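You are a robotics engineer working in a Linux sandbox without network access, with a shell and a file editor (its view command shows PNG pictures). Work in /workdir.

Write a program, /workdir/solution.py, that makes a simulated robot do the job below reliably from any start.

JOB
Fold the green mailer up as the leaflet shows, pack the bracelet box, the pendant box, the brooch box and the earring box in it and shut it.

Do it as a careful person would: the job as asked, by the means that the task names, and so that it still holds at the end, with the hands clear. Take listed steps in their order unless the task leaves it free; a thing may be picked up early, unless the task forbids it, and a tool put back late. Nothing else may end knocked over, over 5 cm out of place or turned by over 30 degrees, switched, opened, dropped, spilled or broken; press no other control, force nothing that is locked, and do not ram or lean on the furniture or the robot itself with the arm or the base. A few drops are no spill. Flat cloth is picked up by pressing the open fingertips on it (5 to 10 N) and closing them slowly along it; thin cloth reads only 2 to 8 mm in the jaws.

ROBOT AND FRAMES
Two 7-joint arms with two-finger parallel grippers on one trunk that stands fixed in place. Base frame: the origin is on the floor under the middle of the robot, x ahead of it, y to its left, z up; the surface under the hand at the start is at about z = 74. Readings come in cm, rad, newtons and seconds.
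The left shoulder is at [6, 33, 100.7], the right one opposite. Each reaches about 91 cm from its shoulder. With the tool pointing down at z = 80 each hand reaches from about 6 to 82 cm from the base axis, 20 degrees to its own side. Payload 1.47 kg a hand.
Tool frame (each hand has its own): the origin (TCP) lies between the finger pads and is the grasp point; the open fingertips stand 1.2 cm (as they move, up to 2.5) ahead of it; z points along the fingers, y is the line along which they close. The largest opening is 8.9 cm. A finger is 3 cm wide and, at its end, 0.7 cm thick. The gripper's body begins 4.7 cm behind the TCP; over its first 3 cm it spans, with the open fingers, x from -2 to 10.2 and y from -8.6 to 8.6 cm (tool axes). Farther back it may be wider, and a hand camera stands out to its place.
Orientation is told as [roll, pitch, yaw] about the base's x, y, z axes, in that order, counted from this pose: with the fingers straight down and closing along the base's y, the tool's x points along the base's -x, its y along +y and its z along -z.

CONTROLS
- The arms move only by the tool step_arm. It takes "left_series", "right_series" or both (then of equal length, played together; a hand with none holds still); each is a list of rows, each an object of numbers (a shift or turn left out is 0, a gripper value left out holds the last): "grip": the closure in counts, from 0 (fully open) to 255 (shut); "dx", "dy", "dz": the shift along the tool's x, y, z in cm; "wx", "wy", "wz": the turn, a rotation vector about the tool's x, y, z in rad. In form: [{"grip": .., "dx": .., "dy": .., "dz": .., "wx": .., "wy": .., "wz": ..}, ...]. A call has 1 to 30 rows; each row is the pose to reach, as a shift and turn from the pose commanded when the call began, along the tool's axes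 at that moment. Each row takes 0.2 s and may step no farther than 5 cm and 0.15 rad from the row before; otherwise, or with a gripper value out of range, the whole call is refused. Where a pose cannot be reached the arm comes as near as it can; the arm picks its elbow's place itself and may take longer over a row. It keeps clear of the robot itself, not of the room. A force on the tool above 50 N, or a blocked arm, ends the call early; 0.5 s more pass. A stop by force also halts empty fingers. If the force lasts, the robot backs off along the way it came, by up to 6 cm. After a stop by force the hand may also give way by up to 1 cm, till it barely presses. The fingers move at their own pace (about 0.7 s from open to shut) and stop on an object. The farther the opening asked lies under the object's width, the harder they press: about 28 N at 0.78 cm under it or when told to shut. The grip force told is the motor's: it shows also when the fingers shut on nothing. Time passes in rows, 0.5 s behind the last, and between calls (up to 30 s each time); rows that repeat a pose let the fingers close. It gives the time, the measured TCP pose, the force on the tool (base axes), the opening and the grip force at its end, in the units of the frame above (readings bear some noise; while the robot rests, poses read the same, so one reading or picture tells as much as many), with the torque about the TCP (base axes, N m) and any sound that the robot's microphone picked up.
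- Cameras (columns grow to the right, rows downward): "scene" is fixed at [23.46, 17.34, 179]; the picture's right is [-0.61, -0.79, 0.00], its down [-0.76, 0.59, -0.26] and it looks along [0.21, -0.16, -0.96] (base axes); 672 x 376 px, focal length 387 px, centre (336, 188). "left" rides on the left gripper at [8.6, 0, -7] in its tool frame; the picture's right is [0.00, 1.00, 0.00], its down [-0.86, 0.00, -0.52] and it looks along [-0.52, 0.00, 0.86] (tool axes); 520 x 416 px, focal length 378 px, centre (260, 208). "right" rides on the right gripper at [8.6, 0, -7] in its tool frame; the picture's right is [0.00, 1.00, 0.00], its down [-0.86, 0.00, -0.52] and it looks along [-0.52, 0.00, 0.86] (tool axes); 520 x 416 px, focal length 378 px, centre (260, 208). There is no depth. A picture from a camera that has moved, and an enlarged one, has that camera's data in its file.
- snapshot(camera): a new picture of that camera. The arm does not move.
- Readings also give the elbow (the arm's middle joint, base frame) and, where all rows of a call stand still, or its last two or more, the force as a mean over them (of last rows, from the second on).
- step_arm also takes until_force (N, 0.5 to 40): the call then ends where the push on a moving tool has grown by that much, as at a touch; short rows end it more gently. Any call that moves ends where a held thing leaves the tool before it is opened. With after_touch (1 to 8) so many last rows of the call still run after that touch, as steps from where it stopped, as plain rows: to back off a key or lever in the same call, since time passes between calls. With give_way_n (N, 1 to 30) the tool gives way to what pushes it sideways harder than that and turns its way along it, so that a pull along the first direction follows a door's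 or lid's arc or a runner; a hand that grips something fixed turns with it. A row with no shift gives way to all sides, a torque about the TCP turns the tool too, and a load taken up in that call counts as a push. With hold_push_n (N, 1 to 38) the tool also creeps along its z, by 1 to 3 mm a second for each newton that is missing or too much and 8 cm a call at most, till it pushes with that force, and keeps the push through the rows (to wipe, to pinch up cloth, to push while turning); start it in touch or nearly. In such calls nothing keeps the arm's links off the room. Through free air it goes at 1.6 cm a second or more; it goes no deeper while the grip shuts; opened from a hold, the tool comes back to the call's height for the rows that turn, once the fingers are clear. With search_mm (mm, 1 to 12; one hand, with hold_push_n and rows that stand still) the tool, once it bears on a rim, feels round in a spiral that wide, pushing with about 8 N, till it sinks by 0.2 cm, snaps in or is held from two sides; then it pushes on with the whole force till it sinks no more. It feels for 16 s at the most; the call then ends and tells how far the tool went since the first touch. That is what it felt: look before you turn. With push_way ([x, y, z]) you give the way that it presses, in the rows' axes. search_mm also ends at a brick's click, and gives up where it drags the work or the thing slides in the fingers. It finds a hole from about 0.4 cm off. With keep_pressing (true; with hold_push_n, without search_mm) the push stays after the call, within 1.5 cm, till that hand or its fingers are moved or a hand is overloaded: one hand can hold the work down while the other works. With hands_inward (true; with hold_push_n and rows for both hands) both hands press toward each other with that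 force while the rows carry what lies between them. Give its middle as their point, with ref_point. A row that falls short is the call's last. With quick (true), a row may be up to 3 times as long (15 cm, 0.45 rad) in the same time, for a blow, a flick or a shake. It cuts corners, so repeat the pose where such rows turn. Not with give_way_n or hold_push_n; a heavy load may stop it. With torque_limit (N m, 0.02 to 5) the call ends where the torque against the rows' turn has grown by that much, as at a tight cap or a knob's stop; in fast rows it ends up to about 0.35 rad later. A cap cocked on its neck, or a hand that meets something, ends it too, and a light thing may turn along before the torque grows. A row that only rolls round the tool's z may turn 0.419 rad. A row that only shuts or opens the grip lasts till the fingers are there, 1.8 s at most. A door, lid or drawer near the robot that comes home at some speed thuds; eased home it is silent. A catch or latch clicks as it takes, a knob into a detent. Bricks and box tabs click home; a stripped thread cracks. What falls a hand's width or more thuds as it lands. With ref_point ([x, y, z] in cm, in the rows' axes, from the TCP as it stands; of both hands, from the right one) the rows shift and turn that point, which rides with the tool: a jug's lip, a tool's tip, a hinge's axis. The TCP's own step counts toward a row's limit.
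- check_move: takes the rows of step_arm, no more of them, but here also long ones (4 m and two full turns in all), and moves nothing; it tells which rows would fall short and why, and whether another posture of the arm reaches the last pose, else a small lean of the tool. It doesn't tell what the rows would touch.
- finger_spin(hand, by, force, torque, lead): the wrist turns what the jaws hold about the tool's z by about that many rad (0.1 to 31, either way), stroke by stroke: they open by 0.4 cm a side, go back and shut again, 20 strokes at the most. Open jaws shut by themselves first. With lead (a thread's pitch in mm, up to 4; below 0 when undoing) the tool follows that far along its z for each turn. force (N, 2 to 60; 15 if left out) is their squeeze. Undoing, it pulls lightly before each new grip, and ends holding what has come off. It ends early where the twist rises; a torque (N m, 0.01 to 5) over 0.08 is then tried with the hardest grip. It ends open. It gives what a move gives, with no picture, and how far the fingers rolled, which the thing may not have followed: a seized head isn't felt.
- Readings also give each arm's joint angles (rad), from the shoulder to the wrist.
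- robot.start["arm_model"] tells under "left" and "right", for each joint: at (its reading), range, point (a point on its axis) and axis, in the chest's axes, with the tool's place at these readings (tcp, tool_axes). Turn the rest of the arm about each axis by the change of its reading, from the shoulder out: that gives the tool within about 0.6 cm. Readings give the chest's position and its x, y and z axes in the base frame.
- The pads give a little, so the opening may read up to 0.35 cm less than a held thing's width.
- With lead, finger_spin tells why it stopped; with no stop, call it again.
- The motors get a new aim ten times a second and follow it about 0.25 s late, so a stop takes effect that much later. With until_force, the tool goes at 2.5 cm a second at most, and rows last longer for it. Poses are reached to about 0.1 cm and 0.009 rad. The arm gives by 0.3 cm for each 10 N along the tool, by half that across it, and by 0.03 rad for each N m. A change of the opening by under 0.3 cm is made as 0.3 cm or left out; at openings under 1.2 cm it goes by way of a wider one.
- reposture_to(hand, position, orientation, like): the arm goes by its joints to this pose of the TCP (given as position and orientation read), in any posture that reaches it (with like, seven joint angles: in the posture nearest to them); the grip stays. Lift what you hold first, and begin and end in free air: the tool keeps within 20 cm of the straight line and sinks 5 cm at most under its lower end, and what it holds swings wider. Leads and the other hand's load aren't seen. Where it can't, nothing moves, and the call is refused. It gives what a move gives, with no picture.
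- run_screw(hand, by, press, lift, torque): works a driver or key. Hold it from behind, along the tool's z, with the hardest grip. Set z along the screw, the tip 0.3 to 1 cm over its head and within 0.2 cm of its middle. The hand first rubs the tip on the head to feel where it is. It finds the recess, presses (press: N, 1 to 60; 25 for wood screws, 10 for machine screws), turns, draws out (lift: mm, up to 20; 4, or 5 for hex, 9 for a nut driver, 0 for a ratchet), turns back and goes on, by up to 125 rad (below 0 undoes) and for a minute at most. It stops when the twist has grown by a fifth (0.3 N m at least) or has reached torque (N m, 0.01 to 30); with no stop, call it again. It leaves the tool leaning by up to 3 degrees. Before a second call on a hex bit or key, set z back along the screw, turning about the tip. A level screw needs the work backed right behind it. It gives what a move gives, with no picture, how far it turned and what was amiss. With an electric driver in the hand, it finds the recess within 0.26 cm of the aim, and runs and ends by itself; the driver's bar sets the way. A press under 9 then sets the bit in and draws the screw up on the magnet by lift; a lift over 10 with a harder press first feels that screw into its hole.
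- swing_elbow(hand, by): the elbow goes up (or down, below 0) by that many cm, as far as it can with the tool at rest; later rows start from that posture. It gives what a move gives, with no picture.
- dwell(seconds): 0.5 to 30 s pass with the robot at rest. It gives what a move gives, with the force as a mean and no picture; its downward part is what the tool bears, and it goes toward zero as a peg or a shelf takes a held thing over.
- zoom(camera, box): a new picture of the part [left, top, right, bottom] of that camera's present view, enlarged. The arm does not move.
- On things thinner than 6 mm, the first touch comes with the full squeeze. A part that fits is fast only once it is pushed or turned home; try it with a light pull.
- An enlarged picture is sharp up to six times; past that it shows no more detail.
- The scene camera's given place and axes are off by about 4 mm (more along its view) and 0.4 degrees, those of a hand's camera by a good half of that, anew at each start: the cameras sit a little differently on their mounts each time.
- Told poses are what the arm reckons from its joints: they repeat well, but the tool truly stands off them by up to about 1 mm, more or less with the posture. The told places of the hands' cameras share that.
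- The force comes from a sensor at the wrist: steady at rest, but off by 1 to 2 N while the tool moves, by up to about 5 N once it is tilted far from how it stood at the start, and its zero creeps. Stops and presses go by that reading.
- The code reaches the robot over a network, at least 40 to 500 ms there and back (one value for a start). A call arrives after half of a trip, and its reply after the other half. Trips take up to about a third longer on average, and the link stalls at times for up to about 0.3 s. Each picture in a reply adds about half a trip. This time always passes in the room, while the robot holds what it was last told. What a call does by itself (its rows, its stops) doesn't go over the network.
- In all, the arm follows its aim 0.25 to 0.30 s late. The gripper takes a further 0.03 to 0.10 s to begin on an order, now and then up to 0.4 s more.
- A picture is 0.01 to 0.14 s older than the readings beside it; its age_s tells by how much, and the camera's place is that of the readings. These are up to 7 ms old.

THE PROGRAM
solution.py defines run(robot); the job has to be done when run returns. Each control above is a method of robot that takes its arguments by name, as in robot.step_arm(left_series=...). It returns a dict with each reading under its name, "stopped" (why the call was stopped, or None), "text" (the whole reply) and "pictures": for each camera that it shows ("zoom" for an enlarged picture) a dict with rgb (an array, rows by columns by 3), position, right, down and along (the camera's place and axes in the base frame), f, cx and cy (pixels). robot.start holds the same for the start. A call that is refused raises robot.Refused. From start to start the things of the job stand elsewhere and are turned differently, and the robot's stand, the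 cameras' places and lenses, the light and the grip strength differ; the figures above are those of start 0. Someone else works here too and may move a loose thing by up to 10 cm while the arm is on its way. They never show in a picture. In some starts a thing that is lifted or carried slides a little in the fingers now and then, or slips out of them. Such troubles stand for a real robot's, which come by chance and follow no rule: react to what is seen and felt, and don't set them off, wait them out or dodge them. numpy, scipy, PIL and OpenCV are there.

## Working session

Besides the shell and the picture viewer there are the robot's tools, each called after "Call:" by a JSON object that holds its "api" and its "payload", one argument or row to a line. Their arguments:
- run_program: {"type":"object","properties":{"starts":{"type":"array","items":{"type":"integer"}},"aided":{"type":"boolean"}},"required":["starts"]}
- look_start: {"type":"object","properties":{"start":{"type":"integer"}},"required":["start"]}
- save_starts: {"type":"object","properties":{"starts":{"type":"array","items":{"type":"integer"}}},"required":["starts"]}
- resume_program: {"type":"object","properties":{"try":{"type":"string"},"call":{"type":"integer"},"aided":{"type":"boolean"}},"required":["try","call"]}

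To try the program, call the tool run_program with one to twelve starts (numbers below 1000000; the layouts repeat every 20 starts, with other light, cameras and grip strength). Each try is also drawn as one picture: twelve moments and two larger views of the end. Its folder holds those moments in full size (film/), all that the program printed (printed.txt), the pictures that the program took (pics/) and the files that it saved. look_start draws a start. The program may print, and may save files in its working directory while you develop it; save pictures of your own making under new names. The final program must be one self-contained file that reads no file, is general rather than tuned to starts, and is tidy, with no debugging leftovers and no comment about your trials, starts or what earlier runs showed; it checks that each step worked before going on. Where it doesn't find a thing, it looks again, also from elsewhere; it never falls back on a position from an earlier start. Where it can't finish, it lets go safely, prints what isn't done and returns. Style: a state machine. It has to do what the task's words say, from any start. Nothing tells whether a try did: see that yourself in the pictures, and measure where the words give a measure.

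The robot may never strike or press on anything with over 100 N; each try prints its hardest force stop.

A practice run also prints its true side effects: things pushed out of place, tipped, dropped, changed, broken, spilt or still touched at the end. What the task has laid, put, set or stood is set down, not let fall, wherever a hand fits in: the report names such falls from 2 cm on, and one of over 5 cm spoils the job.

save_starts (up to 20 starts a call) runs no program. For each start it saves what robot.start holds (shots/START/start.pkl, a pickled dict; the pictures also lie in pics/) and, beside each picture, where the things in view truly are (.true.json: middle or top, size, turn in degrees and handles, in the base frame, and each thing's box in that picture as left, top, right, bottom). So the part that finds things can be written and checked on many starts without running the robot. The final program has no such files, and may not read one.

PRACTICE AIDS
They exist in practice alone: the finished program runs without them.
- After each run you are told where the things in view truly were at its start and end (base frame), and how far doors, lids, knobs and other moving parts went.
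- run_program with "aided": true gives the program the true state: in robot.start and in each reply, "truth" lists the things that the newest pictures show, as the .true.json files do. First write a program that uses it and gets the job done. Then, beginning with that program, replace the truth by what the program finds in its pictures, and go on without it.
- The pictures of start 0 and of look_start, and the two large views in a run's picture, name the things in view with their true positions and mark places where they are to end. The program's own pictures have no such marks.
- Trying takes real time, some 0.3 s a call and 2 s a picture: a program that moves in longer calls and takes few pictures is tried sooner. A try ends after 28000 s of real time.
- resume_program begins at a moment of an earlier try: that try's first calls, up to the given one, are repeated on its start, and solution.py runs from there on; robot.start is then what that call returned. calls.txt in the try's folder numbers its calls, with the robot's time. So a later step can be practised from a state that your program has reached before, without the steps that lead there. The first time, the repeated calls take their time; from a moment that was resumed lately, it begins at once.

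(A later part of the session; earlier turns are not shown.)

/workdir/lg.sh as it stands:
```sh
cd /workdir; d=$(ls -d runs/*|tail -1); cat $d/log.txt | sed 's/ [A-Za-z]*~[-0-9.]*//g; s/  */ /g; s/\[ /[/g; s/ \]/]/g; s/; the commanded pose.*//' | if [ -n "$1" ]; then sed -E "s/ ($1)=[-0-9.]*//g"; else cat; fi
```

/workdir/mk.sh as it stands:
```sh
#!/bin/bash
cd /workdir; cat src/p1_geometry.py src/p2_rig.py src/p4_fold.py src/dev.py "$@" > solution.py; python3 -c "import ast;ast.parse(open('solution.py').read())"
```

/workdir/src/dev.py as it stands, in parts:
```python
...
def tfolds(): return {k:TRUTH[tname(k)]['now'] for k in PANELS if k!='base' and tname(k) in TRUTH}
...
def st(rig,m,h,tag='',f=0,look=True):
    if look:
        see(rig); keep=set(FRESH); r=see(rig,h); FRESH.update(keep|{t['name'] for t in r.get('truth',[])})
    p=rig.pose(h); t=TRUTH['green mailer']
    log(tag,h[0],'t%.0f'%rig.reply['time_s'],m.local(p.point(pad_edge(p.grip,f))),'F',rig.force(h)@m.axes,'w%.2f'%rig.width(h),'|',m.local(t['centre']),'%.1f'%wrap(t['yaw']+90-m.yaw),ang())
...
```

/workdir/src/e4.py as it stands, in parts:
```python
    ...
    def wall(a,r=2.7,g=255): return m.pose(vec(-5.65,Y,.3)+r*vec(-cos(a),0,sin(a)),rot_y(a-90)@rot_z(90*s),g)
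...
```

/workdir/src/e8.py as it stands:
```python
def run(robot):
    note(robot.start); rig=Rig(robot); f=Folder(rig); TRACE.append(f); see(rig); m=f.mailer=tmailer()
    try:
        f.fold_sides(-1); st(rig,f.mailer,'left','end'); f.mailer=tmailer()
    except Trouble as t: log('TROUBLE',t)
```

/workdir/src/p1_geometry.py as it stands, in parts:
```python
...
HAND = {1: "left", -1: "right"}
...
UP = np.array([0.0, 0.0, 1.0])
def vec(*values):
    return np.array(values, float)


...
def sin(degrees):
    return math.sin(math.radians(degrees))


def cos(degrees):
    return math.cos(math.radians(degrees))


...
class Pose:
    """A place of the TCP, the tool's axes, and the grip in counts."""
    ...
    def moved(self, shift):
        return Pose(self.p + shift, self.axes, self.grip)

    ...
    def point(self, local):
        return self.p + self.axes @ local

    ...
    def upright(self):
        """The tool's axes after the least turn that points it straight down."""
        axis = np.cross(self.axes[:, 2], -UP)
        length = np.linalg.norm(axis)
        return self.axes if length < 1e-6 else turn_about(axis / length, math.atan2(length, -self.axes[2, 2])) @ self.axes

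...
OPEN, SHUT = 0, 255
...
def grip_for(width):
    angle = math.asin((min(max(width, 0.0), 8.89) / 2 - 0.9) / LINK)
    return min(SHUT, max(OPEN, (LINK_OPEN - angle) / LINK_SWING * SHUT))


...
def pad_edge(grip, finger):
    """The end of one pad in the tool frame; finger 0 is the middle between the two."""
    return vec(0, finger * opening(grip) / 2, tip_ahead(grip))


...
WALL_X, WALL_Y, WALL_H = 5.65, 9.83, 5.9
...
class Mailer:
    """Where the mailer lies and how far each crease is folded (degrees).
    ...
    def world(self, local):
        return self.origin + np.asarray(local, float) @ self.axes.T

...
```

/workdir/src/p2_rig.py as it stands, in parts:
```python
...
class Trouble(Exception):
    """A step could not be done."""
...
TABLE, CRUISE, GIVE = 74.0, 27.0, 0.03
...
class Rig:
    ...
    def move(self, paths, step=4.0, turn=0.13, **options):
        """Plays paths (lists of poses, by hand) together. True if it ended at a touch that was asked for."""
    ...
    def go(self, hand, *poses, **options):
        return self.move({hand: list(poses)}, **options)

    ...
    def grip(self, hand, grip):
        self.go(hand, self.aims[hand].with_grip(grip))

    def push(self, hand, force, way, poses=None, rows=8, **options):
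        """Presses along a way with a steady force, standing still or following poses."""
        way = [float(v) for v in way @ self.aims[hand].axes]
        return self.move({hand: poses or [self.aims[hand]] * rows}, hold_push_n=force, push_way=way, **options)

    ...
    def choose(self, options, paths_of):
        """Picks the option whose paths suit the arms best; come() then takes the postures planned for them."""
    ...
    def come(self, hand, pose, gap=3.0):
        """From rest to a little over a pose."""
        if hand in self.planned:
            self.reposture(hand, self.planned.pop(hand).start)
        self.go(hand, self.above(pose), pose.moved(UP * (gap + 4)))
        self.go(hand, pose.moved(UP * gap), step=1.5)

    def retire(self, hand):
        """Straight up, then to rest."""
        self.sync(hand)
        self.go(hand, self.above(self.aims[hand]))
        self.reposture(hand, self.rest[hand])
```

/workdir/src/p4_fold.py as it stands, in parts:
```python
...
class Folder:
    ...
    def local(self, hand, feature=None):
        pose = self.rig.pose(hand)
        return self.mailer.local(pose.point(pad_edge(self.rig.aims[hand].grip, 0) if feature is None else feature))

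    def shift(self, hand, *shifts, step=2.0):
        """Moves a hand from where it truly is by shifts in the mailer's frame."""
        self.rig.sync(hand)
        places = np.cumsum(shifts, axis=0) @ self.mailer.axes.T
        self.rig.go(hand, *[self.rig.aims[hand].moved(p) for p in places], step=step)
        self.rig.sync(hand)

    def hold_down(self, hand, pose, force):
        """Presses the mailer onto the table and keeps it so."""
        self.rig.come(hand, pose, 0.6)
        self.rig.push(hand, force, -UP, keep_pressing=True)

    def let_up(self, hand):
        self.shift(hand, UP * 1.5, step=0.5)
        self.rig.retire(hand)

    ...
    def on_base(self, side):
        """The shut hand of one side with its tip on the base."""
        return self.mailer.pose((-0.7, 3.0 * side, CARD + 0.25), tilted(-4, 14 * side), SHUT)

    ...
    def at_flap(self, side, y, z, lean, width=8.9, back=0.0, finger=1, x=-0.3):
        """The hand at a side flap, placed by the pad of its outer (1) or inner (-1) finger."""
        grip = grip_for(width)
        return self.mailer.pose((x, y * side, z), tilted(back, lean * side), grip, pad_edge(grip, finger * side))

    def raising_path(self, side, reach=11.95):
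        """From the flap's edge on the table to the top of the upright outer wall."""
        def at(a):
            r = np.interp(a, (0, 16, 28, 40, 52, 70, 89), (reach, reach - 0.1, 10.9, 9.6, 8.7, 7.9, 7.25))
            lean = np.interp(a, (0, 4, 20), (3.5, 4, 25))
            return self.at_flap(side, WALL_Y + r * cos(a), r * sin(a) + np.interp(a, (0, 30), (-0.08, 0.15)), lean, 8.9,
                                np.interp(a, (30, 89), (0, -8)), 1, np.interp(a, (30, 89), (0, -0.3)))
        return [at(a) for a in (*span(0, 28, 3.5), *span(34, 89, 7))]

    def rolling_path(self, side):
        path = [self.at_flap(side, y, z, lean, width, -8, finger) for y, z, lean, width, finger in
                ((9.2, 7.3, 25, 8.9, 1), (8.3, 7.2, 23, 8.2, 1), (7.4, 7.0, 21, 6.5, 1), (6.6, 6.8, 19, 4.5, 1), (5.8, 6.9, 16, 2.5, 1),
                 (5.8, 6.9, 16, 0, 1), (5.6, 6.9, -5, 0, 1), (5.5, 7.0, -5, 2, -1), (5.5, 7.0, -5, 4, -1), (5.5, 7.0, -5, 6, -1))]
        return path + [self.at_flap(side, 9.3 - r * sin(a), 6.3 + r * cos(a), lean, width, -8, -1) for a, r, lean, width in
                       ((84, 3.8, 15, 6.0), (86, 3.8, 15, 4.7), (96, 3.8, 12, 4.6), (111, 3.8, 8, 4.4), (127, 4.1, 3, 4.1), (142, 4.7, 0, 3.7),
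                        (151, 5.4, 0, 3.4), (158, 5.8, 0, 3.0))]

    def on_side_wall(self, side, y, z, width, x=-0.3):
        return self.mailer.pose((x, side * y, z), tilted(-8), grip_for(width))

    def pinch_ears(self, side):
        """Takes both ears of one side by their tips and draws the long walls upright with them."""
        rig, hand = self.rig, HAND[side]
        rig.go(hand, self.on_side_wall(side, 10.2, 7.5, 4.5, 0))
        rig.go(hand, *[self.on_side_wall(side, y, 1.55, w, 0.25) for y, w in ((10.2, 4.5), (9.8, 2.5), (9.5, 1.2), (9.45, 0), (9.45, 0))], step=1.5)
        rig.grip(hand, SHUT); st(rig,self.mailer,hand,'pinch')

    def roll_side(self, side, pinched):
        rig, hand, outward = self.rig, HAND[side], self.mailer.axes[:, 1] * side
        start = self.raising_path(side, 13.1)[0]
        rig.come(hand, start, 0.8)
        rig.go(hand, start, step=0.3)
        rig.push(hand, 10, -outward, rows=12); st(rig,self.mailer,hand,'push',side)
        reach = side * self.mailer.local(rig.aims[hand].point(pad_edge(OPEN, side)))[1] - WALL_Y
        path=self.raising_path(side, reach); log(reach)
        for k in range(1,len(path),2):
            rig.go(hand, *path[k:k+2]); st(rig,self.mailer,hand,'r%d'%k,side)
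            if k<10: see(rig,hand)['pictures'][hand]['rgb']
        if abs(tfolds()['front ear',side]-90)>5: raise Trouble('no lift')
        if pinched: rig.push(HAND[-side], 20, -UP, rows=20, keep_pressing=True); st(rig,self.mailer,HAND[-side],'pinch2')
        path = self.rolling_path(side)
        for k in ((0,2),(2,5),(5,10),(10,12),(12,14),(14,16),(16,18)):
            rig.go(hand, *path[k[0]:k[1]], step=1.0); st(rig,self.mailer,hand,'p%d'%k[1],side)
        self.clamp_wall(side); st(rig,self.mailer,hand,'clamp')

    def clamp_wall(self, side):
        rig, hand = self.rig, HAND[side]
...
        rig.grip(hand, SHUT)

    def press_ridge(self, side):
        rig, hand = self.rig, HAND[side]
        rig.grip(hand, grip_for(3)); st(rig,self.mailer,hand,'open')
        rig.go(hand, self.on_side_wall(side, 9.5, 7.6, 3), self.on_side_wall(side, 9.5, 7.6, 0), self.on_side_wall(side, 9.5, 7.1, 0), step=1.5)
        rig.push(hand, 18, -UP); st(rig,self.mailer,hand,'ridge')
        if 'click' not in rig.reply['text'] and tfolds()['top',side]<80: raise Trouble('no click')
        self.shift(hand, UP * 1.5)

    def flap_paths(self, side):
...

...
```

```bash
cd /workdir && python3 - <<'E'
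s=open('src/p4_fold.py').read()
a=s.index("    def pinch_ears(self")
s=s[:a]+'''    def pinch_ears(self, side):
        """Takes both ears of one side by their tips; pressed down, they draw the long walls upright."""
        rig, hand = self.rig, HAND[side]
        rig.go(hand, self.on_side_wall(side, 9.6, 11.5, 3.6, 0), self.on_side_wall(side, 9.6, 7.5, 3.6, 0))
        rig.go(hand, *[self.on_side_wall(side, y, 1.55, w, 0.25) for y, w in ((9.6, 3.6), (9.6, 2.4), (9.5, 1.2), (9.45, 0), (9.45, 0))], step=1.5)
        rig.grip(hand, SHUT); st(rig,self.mailer,hand,'pinch')

    def draw_to(self, hand, goal):
        """Slides the mailer, which the hand grips, to another place."""
        rig, pose = self.rig, self.rig.aims[hand]
        turn = goal.axes @ self.mailer.axes.T
        rig.go(hand, Pose(goal.world(self.mailer.local(pose.p)), turn @ pose.axes, pose.grip), step=1.5)
        self.mailer = goal; st(rig,self.mailer,hand,'drawn')

    def raise_flap(self, side):
        rig, hand, outward = self.rig, HAND[side], self.mailer.axes[:, 1] * side
        start = self.raising_path(side, 13.1)[0]
        rig.come(hand, start, 0.8)
        rig.go(hand, start, step=0.3)
        rig.push(hand, 10, -outward, rows=12); st(rig,self.mailer,hand,'push',side)
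        reach = side * self.mailer.local(rig.aims[hand].point(pad_edge(OPEN, side)))[1] - WALL_Y
        rig.go(hand, *self.raising_path(side, reach)[1:]); st(rig,self.mailer,hand,'raised',side)
        if abs(tfolds()['front ear',side]-90)>5: raise Trouble('no lift')

    def roll_side(self, side):
        rig, hand = self.rig, HAND[side]
        path = self.rolling_path(side)
        for k in ((0,10),(10,18)):
            rig.go(hand, *path[k[0]:k[1]], step=1.0); st(rig,self.mailer,hand,'p%d'%k[1],side)
        rig.go(hand, *[self.on_side_wall(side, y, z, w) for y, z, w in ((8.95, 0.8, 2.2), (9.3, 0.9, 1.5), (9.5, 1.05, 0), (9.5, 1.1, 0))], step=0.5)
        rig.grip(hand, SHUT); st(rig,self.mailer,hand,'clamp')

    def press_ridge(self, side):
        rig, hand = self.rig, HAND[side]
        rig.grip(hand, grip_for(3)); st(rig,self.mailer,hand,'open')
        rig.go(hand, self.on_side_wall(side, 9.5, 7.6, 3), self.on_side_wall(side, 9.5, 7.6, 0), self.on_side_wall(side, 9.5, 7.1, 0), step=1.5)
        rig.push(hand, 18, -UP); st(rig,self.mailer,hand,'ridge')
        if 'click' not in rig.reply['text'] and tfolds()['top',side]<80: raise Trouble('no click')
        rig.go(hand, self.on_side_wall(side, 9.5, 7.8, 0), step=1)

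    def flap_paths(self, side):
        return self.raising_path(side)[::3] + self.rolling_path(side)[::4]

    def fold_sides(self, side):
        rig, first, second = self.rig, HAND[side], HAND[-side]
        rig.choose([0], lambda _: {second: [self.on_base(-side)], first: self.raising_path(side)[::3] + [self.on_side_wall(side, 10, 2, 0)]})
        self.hold_down(second, self.on_base(-side), 30)
        self.raise_flap(side)
        path = self.raising_path(side)
        rig.go(first, *path[:-8:-1]); st(rig,self.mailer,first,'back',side)
        self.shift(first, vec(0, 2 * side, 0), UP * 8)
        self.let_up(second)
        self.pinch_ears(side)
        self.draw_to(first, Mailer(44, 12 * side, 0, TABLE))
        rig.choose([0], lambda _: {second: self.flap_paths(-side)})
        self.raise_flap(-side)
        rig.push(first, 20, -UP, rows=20, keep_pressing=True); st(rig,self.mailer,first,'pinch2')
        self.roll_side(-side)
        self.press_ridge(-side)
        rig.grip(first, grip_for(3))
        self.shift(first, UP * 11)
        rig.retire(first)
        rig.go(second, self.on_side_wall(-side, 9.5, 7.6, 4), self.on_side_wall(-side, 9.5, 2.6, 4), self.on_side_wall(-side, 9.5, 2.6, 0), step=1.5)
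        rig.grip(second, SHUT); st(rig,self.mailer,second,'clamp')
        self.draw_to(second, Mailer(44, 0, 0, TABLE))
        rig.push(second, 15, -UP, keep_pressing=True)
        path = self.raising_path(side)[8:]
        rig.choose([0], lambda _: {first: path[::3] + self.rolling_path(side)[::4]})
        rig.come(first, path[0].moved(self.mailer.axes[:, 1] * side * 1.5))
        rig.go(first, *path); st(rig,self.mailer,first,'raised',side)
        self.roll_side(side)
        self.press_ridge(side)
        rig.retire(first)
        rig.grip(second, grip_for(4)); st(rig,self.mailer,second,'open')
        self.shift(second, UP * 6)
        rig.retire(second)
'''
open('src/p4_fold.py','w').write(s)
E
./mk.sh src/e8.py
```

```text
(no output)
```

Call:
{"api": "resume_program", "payload": {
  "try": "runs/035_start13",
  "call": 166,
  "aided": true
}}

```text
start 13: the program ran to its end; ended at 283 s after 15 calls; force stops 0; side effects: mailer is still touched; picture: runs/052_start13/film.png
truly, at the start (base frame, cm): green mailer middle [43.3, -3.0, 74.1], turned -85.0 degrees; bracelet box middle [55.6, 29.5, 74.8], turned 41.0 degrees; green mailer inside top [43.7, -3.0, 74.3], turned -85.0 degrees; pendant box middle [77.2, -25.9, 74.8], turned 49.0 degrees; brooch box middle [50.8, -37.5, 74.8], turned -171.0 degrees; earring box middle [34.5, 28.8, 74.8], turned -2.0 degrees; green mailer left inner wall middle [41.5, 16.2, 74.1], turned to 0.0 degrees (shut 90.0, open 0.0); green mailer left wall top middle [41.8, 13.0, 74.1], turned to 0.0 degrees (shut 90.0, open 0.0); green mailer right wall top middle [44.8, -19.0, 74.1], turned to 0.0 degrees (shut 90.0, open 0.0); green mailer right outer wall middle [44.5, -15.7, 74.1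], turned to -0.0 degrees (shut 90.0, open 0.0); green mailer right inner wall middle [45.1, -22.2, 74.1], turned to 0.0 degrees (shut 90.0, open 0.0); green mailer left back ear middle [50.6, 9.7, 74.1], turned to 0.0 degrees (shut 90.0, open 0.0); green mailer right front ear middle [36.0, -15.7, 74.1], turned to -0.0 degrees (shut 90.0, open 0.0); green mailer left outer wall middle [42.1, 9.7, 74.1], turned to -0.0 degrees (shut 90.0, open 0.0); green mailer right back ear middle [52.9, -14.1, 74.1], turned to 0.0 degrees (shut 90.0, open 0.0); green mailer left lid wing middle [59.3, 9.4, 74.1], turned to 0.0 degrees (shut 90.0, open 0.0)
truly, at the end (base frame, cm): green mailer middle [40.3, -1.4, 74.1], turned -91.0 degrees; bracelet box middle [55.6, 29.5, 74.8], turned 41.0 degrees; green mailer inside top [40.7, -1.4, 74.3], turned -91.0 degrees; pendant box middle [77.2, -25.9, 74.8], turned 49.0 degrees; brooch box middle [50.8, -37.5, 74.8], turned -171.0 degrees; earring box middle [34.5, 28.8, 74.8], turned -2.0 degrees; green mailer front wall middle [34.1, -1.3, 77.0], turned to 79.2 degrees (shut 90.0, open 0.0); green mailer left front ear middle [36.7, 8.7, 77.4], turned to 76.5 degrees (shut 90.0, open 0.0); green mailer back wall middle [46.4, -1.6, 77.1], turned to 80.9 degrees (shut 90.0, open 0.0); green mailer left back ear middle [44.3, 8.7, 77.3], turned to 72.6 degrees (shut 90.0, open 0.0); green mailer right front ear middle [36.3, -11.4, 77.4], turned to 76.7 degrees (shut 90.0, open 0.0); green mailer right lid wing middle [47.4, -12.5, 85.5], turned to 0.0 degrees (shut 90.0, open 0.0); green mailer left outer wall middle [40.6, 11.4, 74.2], turned to 0.0 degrees (shut 90.0, open 0.0); green mailer right back ear middle [43.8, -11.8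, 77.3], turned to 72.4 degrees (shut 90.0, open 0.0); green mailer lid middle [47.7, -1.6, 85.4], turned to 1.0 degrees (shut 90.0, open 0.0); green mailer right outer wall middle [40.0, -14.2, 74.2], turned to 0.4 degrees (shut 90.0, open 0.0)
truly, parts that move: green mailer left inner wall turns from 90 (shut) to 0 (open) degrees: 0 at the start, 0 to 0 on the way, -0 at the end; green mailer left wall top turns from 90 (shut) to 0 (open) degrees: 0 at the start, 0 to 0 on the way, -0 at the end; green mailer right wall top turns from 90 (shut) to 0 (open) degrees: 0 at the start, -0.1 to 0 on the way, -0.1 at the end; green mailer right outer wall turns from 90 (shut) to 0 (open) degrees: -0 at the start, -0 to 0.4 on the way, 0.4 at the end; green mailer right inner wall turns from 90 (shut) to 0 (open) degrees: 0 at the start, 0 to 0.1 on the way, 0.1 at the end; green mailer left back ear turns from 90 (shut) to 0 (open) degrees: 0 at the start, 0 to 72.7 on the way, 72.6 at the end; green mailer right front ear turns from 90 (shut) to 0 (open) degrees: -0 at the start, -0 to 76.7 on the way, 76.7 at the end; green mailer left outer wall turns from 90 (shut) to 0 (open) degrees: -0 at the start, -0 to -0 on the way, 0 at the end
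```

```bash
cd /workdir && ./lg.sh 'li|[LR]be'
```

```text
 option 0 0.19
push r t279 [-0.11 -22.14 0.05] F [-1.52 -10.33 5.5] w8.93 | [0.1 -0.1 0.1] 0.0 fr=79.2 ba=80.9 Lfe=76.6 Rfe=76.7
raised r t283 [-0.4 -9.94 7.7] F [-0.61 0.29 0.] w8.90 | [0.1 0. 0.1] 0.0 fr=79.2 ba=80.9 Lfe=76.5 Rfe=76.7
TROUBLE no lift
```

```bash
cd /workdir && python3 - <<'E'
s=open('src/p4_fold.py').read()
a=s.index("    def raising_path(self"); b=s.index("    def rolling_path")
s=s[:a]+'''    def raising_path(self, side):
        """From under the flap's edge to the top of the upright outer wall."""
        path = [self.at_flap(side, y, z, 25, x=0) for y, z in ((21.3, 0.5), (21.1, 1.6), (20.5, 2.7), (19.5, 3.7), (18.2, 4.8))]
        return path + [self.at_flap(side, WALL_Y + r * cos(a), 0.15 + r * sin(a), 25, 8.9, -a / 11) for a, r in
                       ((40, 9.0), (52, 8.5), (62, 8.1), (72, 7.8), (81, 7.5), (89, 7.25))]

'''+s[b:]
a=s.index("    def raise_flap(self"); b=s.index("    def roll_side")
s=s[:a]+'''    def raise_flap(self, side):
        """The hand that pinches the far ears lifts the mailer, so that a pad gets under the flap's edge."""
        rig, hand, outward = self.rig, HAND[side], self.mailer.axes[:, 1] * side
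        path = self.raising_path(side)
        rig.come(hand, path[0].moved(outward * 2), 1.0)
        rig.move({hand: [path[0].moved(outward * 2)], HAND[-side]: [rig.aims[HAND[-side]].moved(UP * 1.9)]}, step=0.5); st(rig,self.mailer,hand,'lifted',side)
        rig.go(hand, path[0], step=0.7); st(rig,self.mailer,hand,'under',side)
        rig.shift(HAND[-side], UP * -1.9, step=0.6); st(rig,self.mailer,hand,'lowered',side)
        rig.go(hand, *path[1:5], step=1.0); st(rig,self.mailer,hand,'r5',side)
        rig.go(hand, *path[5:], step=1.0); st(rig,self.mailer,hand,'raised',side)
        if abs(tfolds()['front ear',side]-90)>5: raise Trouble('no lift')

'''+s[b:]
s=s.replace("{second: [self.on_base(-side)], first: self.raising_path","{second: [self.on_side_wall(-side, 10, 2, 0)], first: self.raising_path")
s=s.replace("""        self.hold_down(second, self.on_base(-side), 30)
        self.raise_flap(side)
        path = self.raising_path(side)
        rig.go(first, *path[:-8:-1]); st(rig,self.mailer,first,'back',side)
        self.shift(first, vec(0, 2 * side, 0), UP * 8)
        self.let_up(second)
        self.pinch_ears(side)
""","""        rig.come(second, self.on_side_wall(-side, 9.6, 8.5, 3.6, 0))
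        self.pinch_ears(-side)
        self.raise_flap(side)
        path = self.raising_path(side)
        rig.go(first, *path[:3:-1]); st(rig,self.mailer,first,'back',side)
        self.shift(first, vec(0, 2 * side, 0), UP * 8)
        self.pinch_ears(side)
        rig.grip(second, grip_for(3.6))
        self.shift(second, UP * 6)
        rig.retire(second)
""")
s=s.replace("path = self.raising_path(side)[8:]","path = self.raising_path(side)[4:]")
open('src/p4_fold.py','w').write(s)
E
./mk.sh src/e8.py
```

```text
(no output)
```

Call:
{"api": "resume_program", "payload": {
  "try": "runs/035_start13",
  "call": 166,
  "aided": true
}}

```text
start 13: the program ran to its end; ended at 387 s after 117 calls; force stops 0; side effects: mailer left side is still touched; mailer left inner is still touched; mailer right front ear is still touched; picture: runs/053_start13/film.png
truly, at the start (base frame, cm): green mailer middle [43.3, -3.0, 74.1], turned -85.0 degrees; bracelet box middle [55.6, 29.5, 74.8], turned 41.0 degrees; green mailer inside top [43.7, -3.0, 74.3], turned -85.0 degrees; pendant box middle [77.2, -25.9, 74.8], turned 49.0 degrees; brooch box middle [50.8, -37.5, 74.8], turned -171.0 degrees; earring box middle [34.5, 28.8, 74.8], turned -2.0 degrees; green mailer left inner wall middle [41.5, 16.2, 74.1], turned to 0.0 degrees (shut 90.0, open 0.0); green mailer left wall top middle [41.8, 13.0, 74.1], turned to 0.0 degrees (shut 90.0, open 0.0); green mailer right wall top middle [44.8, -19.0, 74.1], turned to 0.0 degrees (shut 90.0, open 0.0); green mailer right outer wall middle [44.5, -15.7, 74.1], turned to -0.0 degrees (shut 90.0, open 0.0); green mailer right inner wall middle [45.1, -22.2, 74.1], turned to 0.0 degrees (shut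 90.0, open 0.0); green mailer left back ear middle [50.6, 9.7, 74.1], turned to 0.0 degrees (shut 90.0, open 0.0); green mailer right front ear middle [36.0, -15.7, 74.1], turned to -0.0 degrees (shut 90.0, open 0.0); green mailer left outer wall middle [42.1, 9.7, 74.1], turned to -0.0 degrees (shut 90.0, open 0.0); green mailer right back ear middle [52.9, -14.1, 74.1], turned to 0.0 degrees (shut 90.0, open 0.0); green mailer left lid wing middle [59.3, 9.4, 74.1], turned to 0.0 degrees (shut 90.0, open 0.0)
truly, at the end (base frame, cm): green mailer middle [44.1, -0.3, 74.1], turned -90.0 degrees; bracelet box middle [55.6, 29.5, 74.8], turned 41.0 degrees; green mailer inside top [44.5, -0.3, 74.3], turned -90.0 degrees; pendant box middle [77.2, -25.9, 74.8], turned 49.0 degrees; brooch box middle [50.8, -37.5, 74.8], turned -171.0 degrees; earring box middle [34.5, 28.8, 74.8], turned -2.0 degrees; green mailer left wall top middle [44.2, 9.2, 80.1], turned to 82.8 degrees (shut 90.0, open 0.0); green mailer left inner wall middle [44.2, 8.9, 77.2], turned to 97.6 degrees (shut 90.0, open 0.0); green mailer left outer wall middle [44.2, 9.5, 77.1], turned to 89.8 degrees (shut 90.0, open 0.0); green mailer left front ear middle [41.1, 9.2, 76.9], turned to 89.5 degrees (shut 90.0, open 0.0); green mailer right front ear middle [41.0, -10.0, 76.9], turned to 85.5 degrees (shut 90.0, open 0.0); green mailer right back ear middle [47.2, -10.0, 76.9], turned to 85.5 degrees (shut 90.0, open 0.0); green mailer right outer wall middle [44.1, -12.8, 75.6], turned to 28.6 degrees (shut 90.0, open 0.0); green mailer right wall top middle [44.1, -15.6, 77.1], turned to -0.3 degrees (shut 90.0, open 0.0); green mailer right lid wing middle [49.7, -11.2, 85.6], turned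 to 0.0 degrees (shut 90.0, open 0.0); green mailer right inner wall middle [44.1, -18.5, 78.7], turned to -0.1 degrees (shut 90.0, open 0.0)
truly, parts that move: green mailer left inner wall turns from 90 (shut) to 0 (open) degrees: 0 at the start, 0 to 110.3 on the way, 97.6 at the end; green mailer left wall top turns from 90 (shut) to 0 (open) degrees: 0 at the start, 0 to 91.6 on the way, 82.8 at the end; green mailer right wall top turns from 90 (shut) to 0 (open) degrees: 0 at the start, -0.3 to 11.4 on the way, -0.3 at the end; green mailer right outer wall turns from 90 (shut) to 0 (open) degrees: -0 at the start, -0 to 88.1 on the way, 28.6 at the end; green mailer right inner wall turns from 90 (shut) to 0 (open) degrees: 0 at the start, -0.1 to 10.4 on the way, -0.1 at the end; green mailer left back ear turns from 90 (shut) to 0 (open) degrees: 0 at the start, 0 to 91.6 on the way, 89.4 at the end; green mailer right front ear turns from 90 (shut) to 0 (open) degrees: -0 at the start, -0 to 98.3 on the way, 85.5 at the end; green mailer left outer wall turns from 90 (shut) to 0 (open) degrees: -0 at the start, -0 to 90.5 on the way, 89.8 at the end
```

```bash
cd /workdir && ./lg.sh 'li|[LR]be'
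```

```text
 option 0 0.63
pinch l t269 [0.22 9.44 1.63] F [-0.21 0.5 2.5] w0.32 | [0.1 -0.1 0.2] 0.0 fr=78.1 ba=79.6 Lfe=89.2 Rfe=76.6
lifted r t278 [-0.01 -23.21 0.5] F [-0.41 0.39 0.] w8.90 | [0. 0. 1.9] 0.0 Lfe=89.7 Rfe=76.6
under r t280 [-0. -21.32 0.48] F [-1.47 -1.83 -0.3] w8.90 | [-0. 0.2 1.9] 0.0 Lfe=91.0 Rfe=76.6
lowered r t281 [-0.02 -21.25 0.51] F [-1.29 -0.72 -0.2] w8.90 | [-0. 0.2 0.2] 0.0 fr=78.5 ba=79.6 Lfe=91.4 Rfe=76.6 Ro=5.3 Rt=2.7 Ri=2.3
r5 r t284 [-0.03 -18.21 4.81] F [-0.78 -1.01 -0.2] w8.90 | [-0. 0.2 0.2] 0.0 fr=78.5 ba=79.6 Lfe=91.6 Rfe=76.5 Ro=25.8 Rt=11.4 Ri=10.4
raised r t287 [-0.32 -9.86 7.48] F [-0.69 -0.51 0.1] w8.90 | [-0. 0.2 0.2] 0.0 fr=78.5 ba=79.6 Lfe=91.2 Rfe=89.0 Ro=88.1 Rt=3.3 Ri=2.4
back r t289 [-0.02 -18.19 4.76] F [-1.1 -0.12 0.2] w8.90 | [-0. 0.1 0.2] 0.0 fr=78.5 ba=79.6 Lfe=90.2 Rfe=76.7 Ro=41.6
pinch r t296 [0.24 -9.39 1.63] F [-0.9 -0.22 0.9] w0.32 | [0.1 0.1 0.2] 0.0 fr=78.5 ba=79.6 Lfe=90.1 Rfe=90.5 Ro=31.1
drawn r t306 [0.24 -9.34 1.62] F [-1.7 1.5 4.2] w0.32 | [0.2 0.2 0.2] 0.0 fr=78.7 ba=80.0 Lfe=76.5 Rfe=89.0 Ro=31.5
 option 0 0.05
lifted l t316 [-0.05 23.4 0.51] F [0.4 0.4 0.4] w8.90 | [0.1 0.1 1.9] 0.0 Lfe=76.5 Rfe=89.7 Ro=31.5
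under l t317 [-0.07 21.42 0.5] F [0.6 1.1 0.4] w8.90 | [0.1 0. 1.9] 0.0 Lfe=76.5 Rfe=90.2 Ro=31.5
lowered l t318 [-0.09 21.4 0.51] F [0.4 0.6 0.3] w8.90 | [0.1 0. 0.2] 0.0 fr=79.0 ba=80.3 Lfe=76.5 Lo=5.2 Lt=2.5 Li=2.1 Rfe=90.9 Ro=31.5
r5 l t321 [0.01 18.31 4.85] F [0.3 2. 0.6] w8.90 | [0.1 0. 0.2] 0.0 fr=79.0 ba=80.3 Lfe=76.5 Lo=25.8 Lt=11.5 Li=10.5 Rfe=91.3 Ro=31.5
raised l t324 [-0.35 10.04 7.36] F [1.1 1.1 0.6] w8.90 | [0.1 0. 0.2] 0.0 fr=79.0 ba=80.3 Lfe=88.9 Lo=87.6 Lt=3.0 Li=2.0 Rfe=91.1 Ro=31.5
pinch2 r t329 [0.38 -9.34 0.49] F [-3.8 -1.8 14.7] w0.32 | [0.1 0. 0.2] 0.0 fr=91.7 ba=92.3 Lfe=89.4 Lw=-5.1 Lo=87.7 Lt=2.8 Li=1.9 Rfe=91.5 Ro=28.8
p10 l t333 [-0.43 11.33 7.43] F [-0.9 -0.1 1.3] w5.63 | [0.3 -0.3 0.1] 0.0 fr=91.7 ba=91.7 Lfe=89.4 Lo=87.5 Lt=75.3 Li=15.0 Rfe=92.3 Ro=28.2
p18 l t336 [-0.35 9.91 1.01] F [0.5 -2.3 2.3] w2.75 | [0.3 -0.3 0.2] 0.0 fr=91.3 ba=91.1 Lfe=89.5 Lo=89.0 Lt=91.6 Li=71.2 Rfe=92.3 Ro=28.2
clamp l t338 [-0.39 9.45 1.04] F [0.6 -3.4 1.3] w0.93 | [0.3 -0.1 0.1] 0.0 fr=91.1 ba=91.1 Lfe=89.6 Lo=90.0 Lt=69.9 Li=110.2 Rfe=92.2 Ro=28.2
open l t340 [-0.43 9.48 1.04] F [-0.2 0.6 -0.4] w2.72 | [0.3 -0.1 0.1] 0.0 fr=91.1 ba=91.1 Lfe=89.6 Lo=90.0 Lt=70.1 Li=108.8 Rfe=92.2 Ro=28.2
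 SOUND ['heard: click, click'] []
ridge l t346 [-0.37 9.3 6.5] F [-3.6 4.8 17.9] w0.00 | [0.3 -0.1 0.1] 0.0 fr=91.1 ba=91.1 Lfe=90.1 Lo=90.5 Lt=83.5 Li=96.6 Rfe=92.2 Ro=28.2
clamp l t358 [-0.36 9.47 2.58] F [-0.1 0.3 -0.6] w0.96 | [0. -0.1 0.2] 0.0 fr=91.0 ba=90.9 Lfe=89.5 Lo=89.7 Lt=82.8 Li=97.6 Rfe=85.8
drawn l t360 [-0.3 9.49 2.56] F [-0.1 0.1 -0.6] w0.96 | [0.1 -0.1 0.2] 0.0 fr=91.0 ba=90.9 Lfe=89.5 Lo=89.7 Lt=82.8 Li=97.7 Rfe=85.8
 option 0 0.44
raised r t371 [-0.34 -9.95 7.41] F [-0.8 0.6 -0.1] w8.90 | [0.2 -0.1 0.1] 0.0 fr=91.0 ba=90.6 Lfe=89.6 Lo=90.0 Lt=82.8 Li=97.7 Rfe=85.5 Ro=28.6
p10 r t375 [-0.44 -11.34 7.41] F [-1.1 0.5 -0.3] w5.70 | [0.2 -0.1 0.1] 0.0 fr=91.1 ba=90.6 Lfe=89.6 Lo=90.0 Lt=82.8 Li=97.7 Rfe=85.6 Ro=29.1
p18 r t378 [-0.44 -10.02 0.85] F [-0.9 0.1 0.3] w2.82 | [0.2 -0.2 0.1] 0.0 fr=91.3 ba=91.1 Lfe=89.6 Lo=90.0 Lt=82.8 Li=97.6 Rfe=91.6 Ro=31.1
clamp r t381 [-0.41 -9.59 0.96] F [-1.5 -2.3 -0.2] w0.32 | [0.2 -0.2 0.2] 0.0 fr=91.1 ba=91.1 Lfe=89.7 Lo=90.2 Lt=82.8 Li=97.6 Rfe=91.0 Ro=31.1
open r t382 [-0.39 -9.49 1.06] F [-0.3 1.3 1.1] w2.69 | [0.2 -0.2 0.1] 0.0 fr=91.1 ba=91.1 Lfe=89.6 Lo=90.1 Lt=82.8 Li=97.6 Rfe=85.2 Ro=22.6
ridge r t387 [-0.23 -9.28 3.73] F [-0.1 0.9 9.8] w0.00 | [0.1 -0.3 0.1] 0.0 fr=91.1 ba=91.1 Lfe=89.5 Lo=89.8 Lt=82.8 Li=97.6 Rfe=85.5 Ro=28.6
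TROUBLE no click
```

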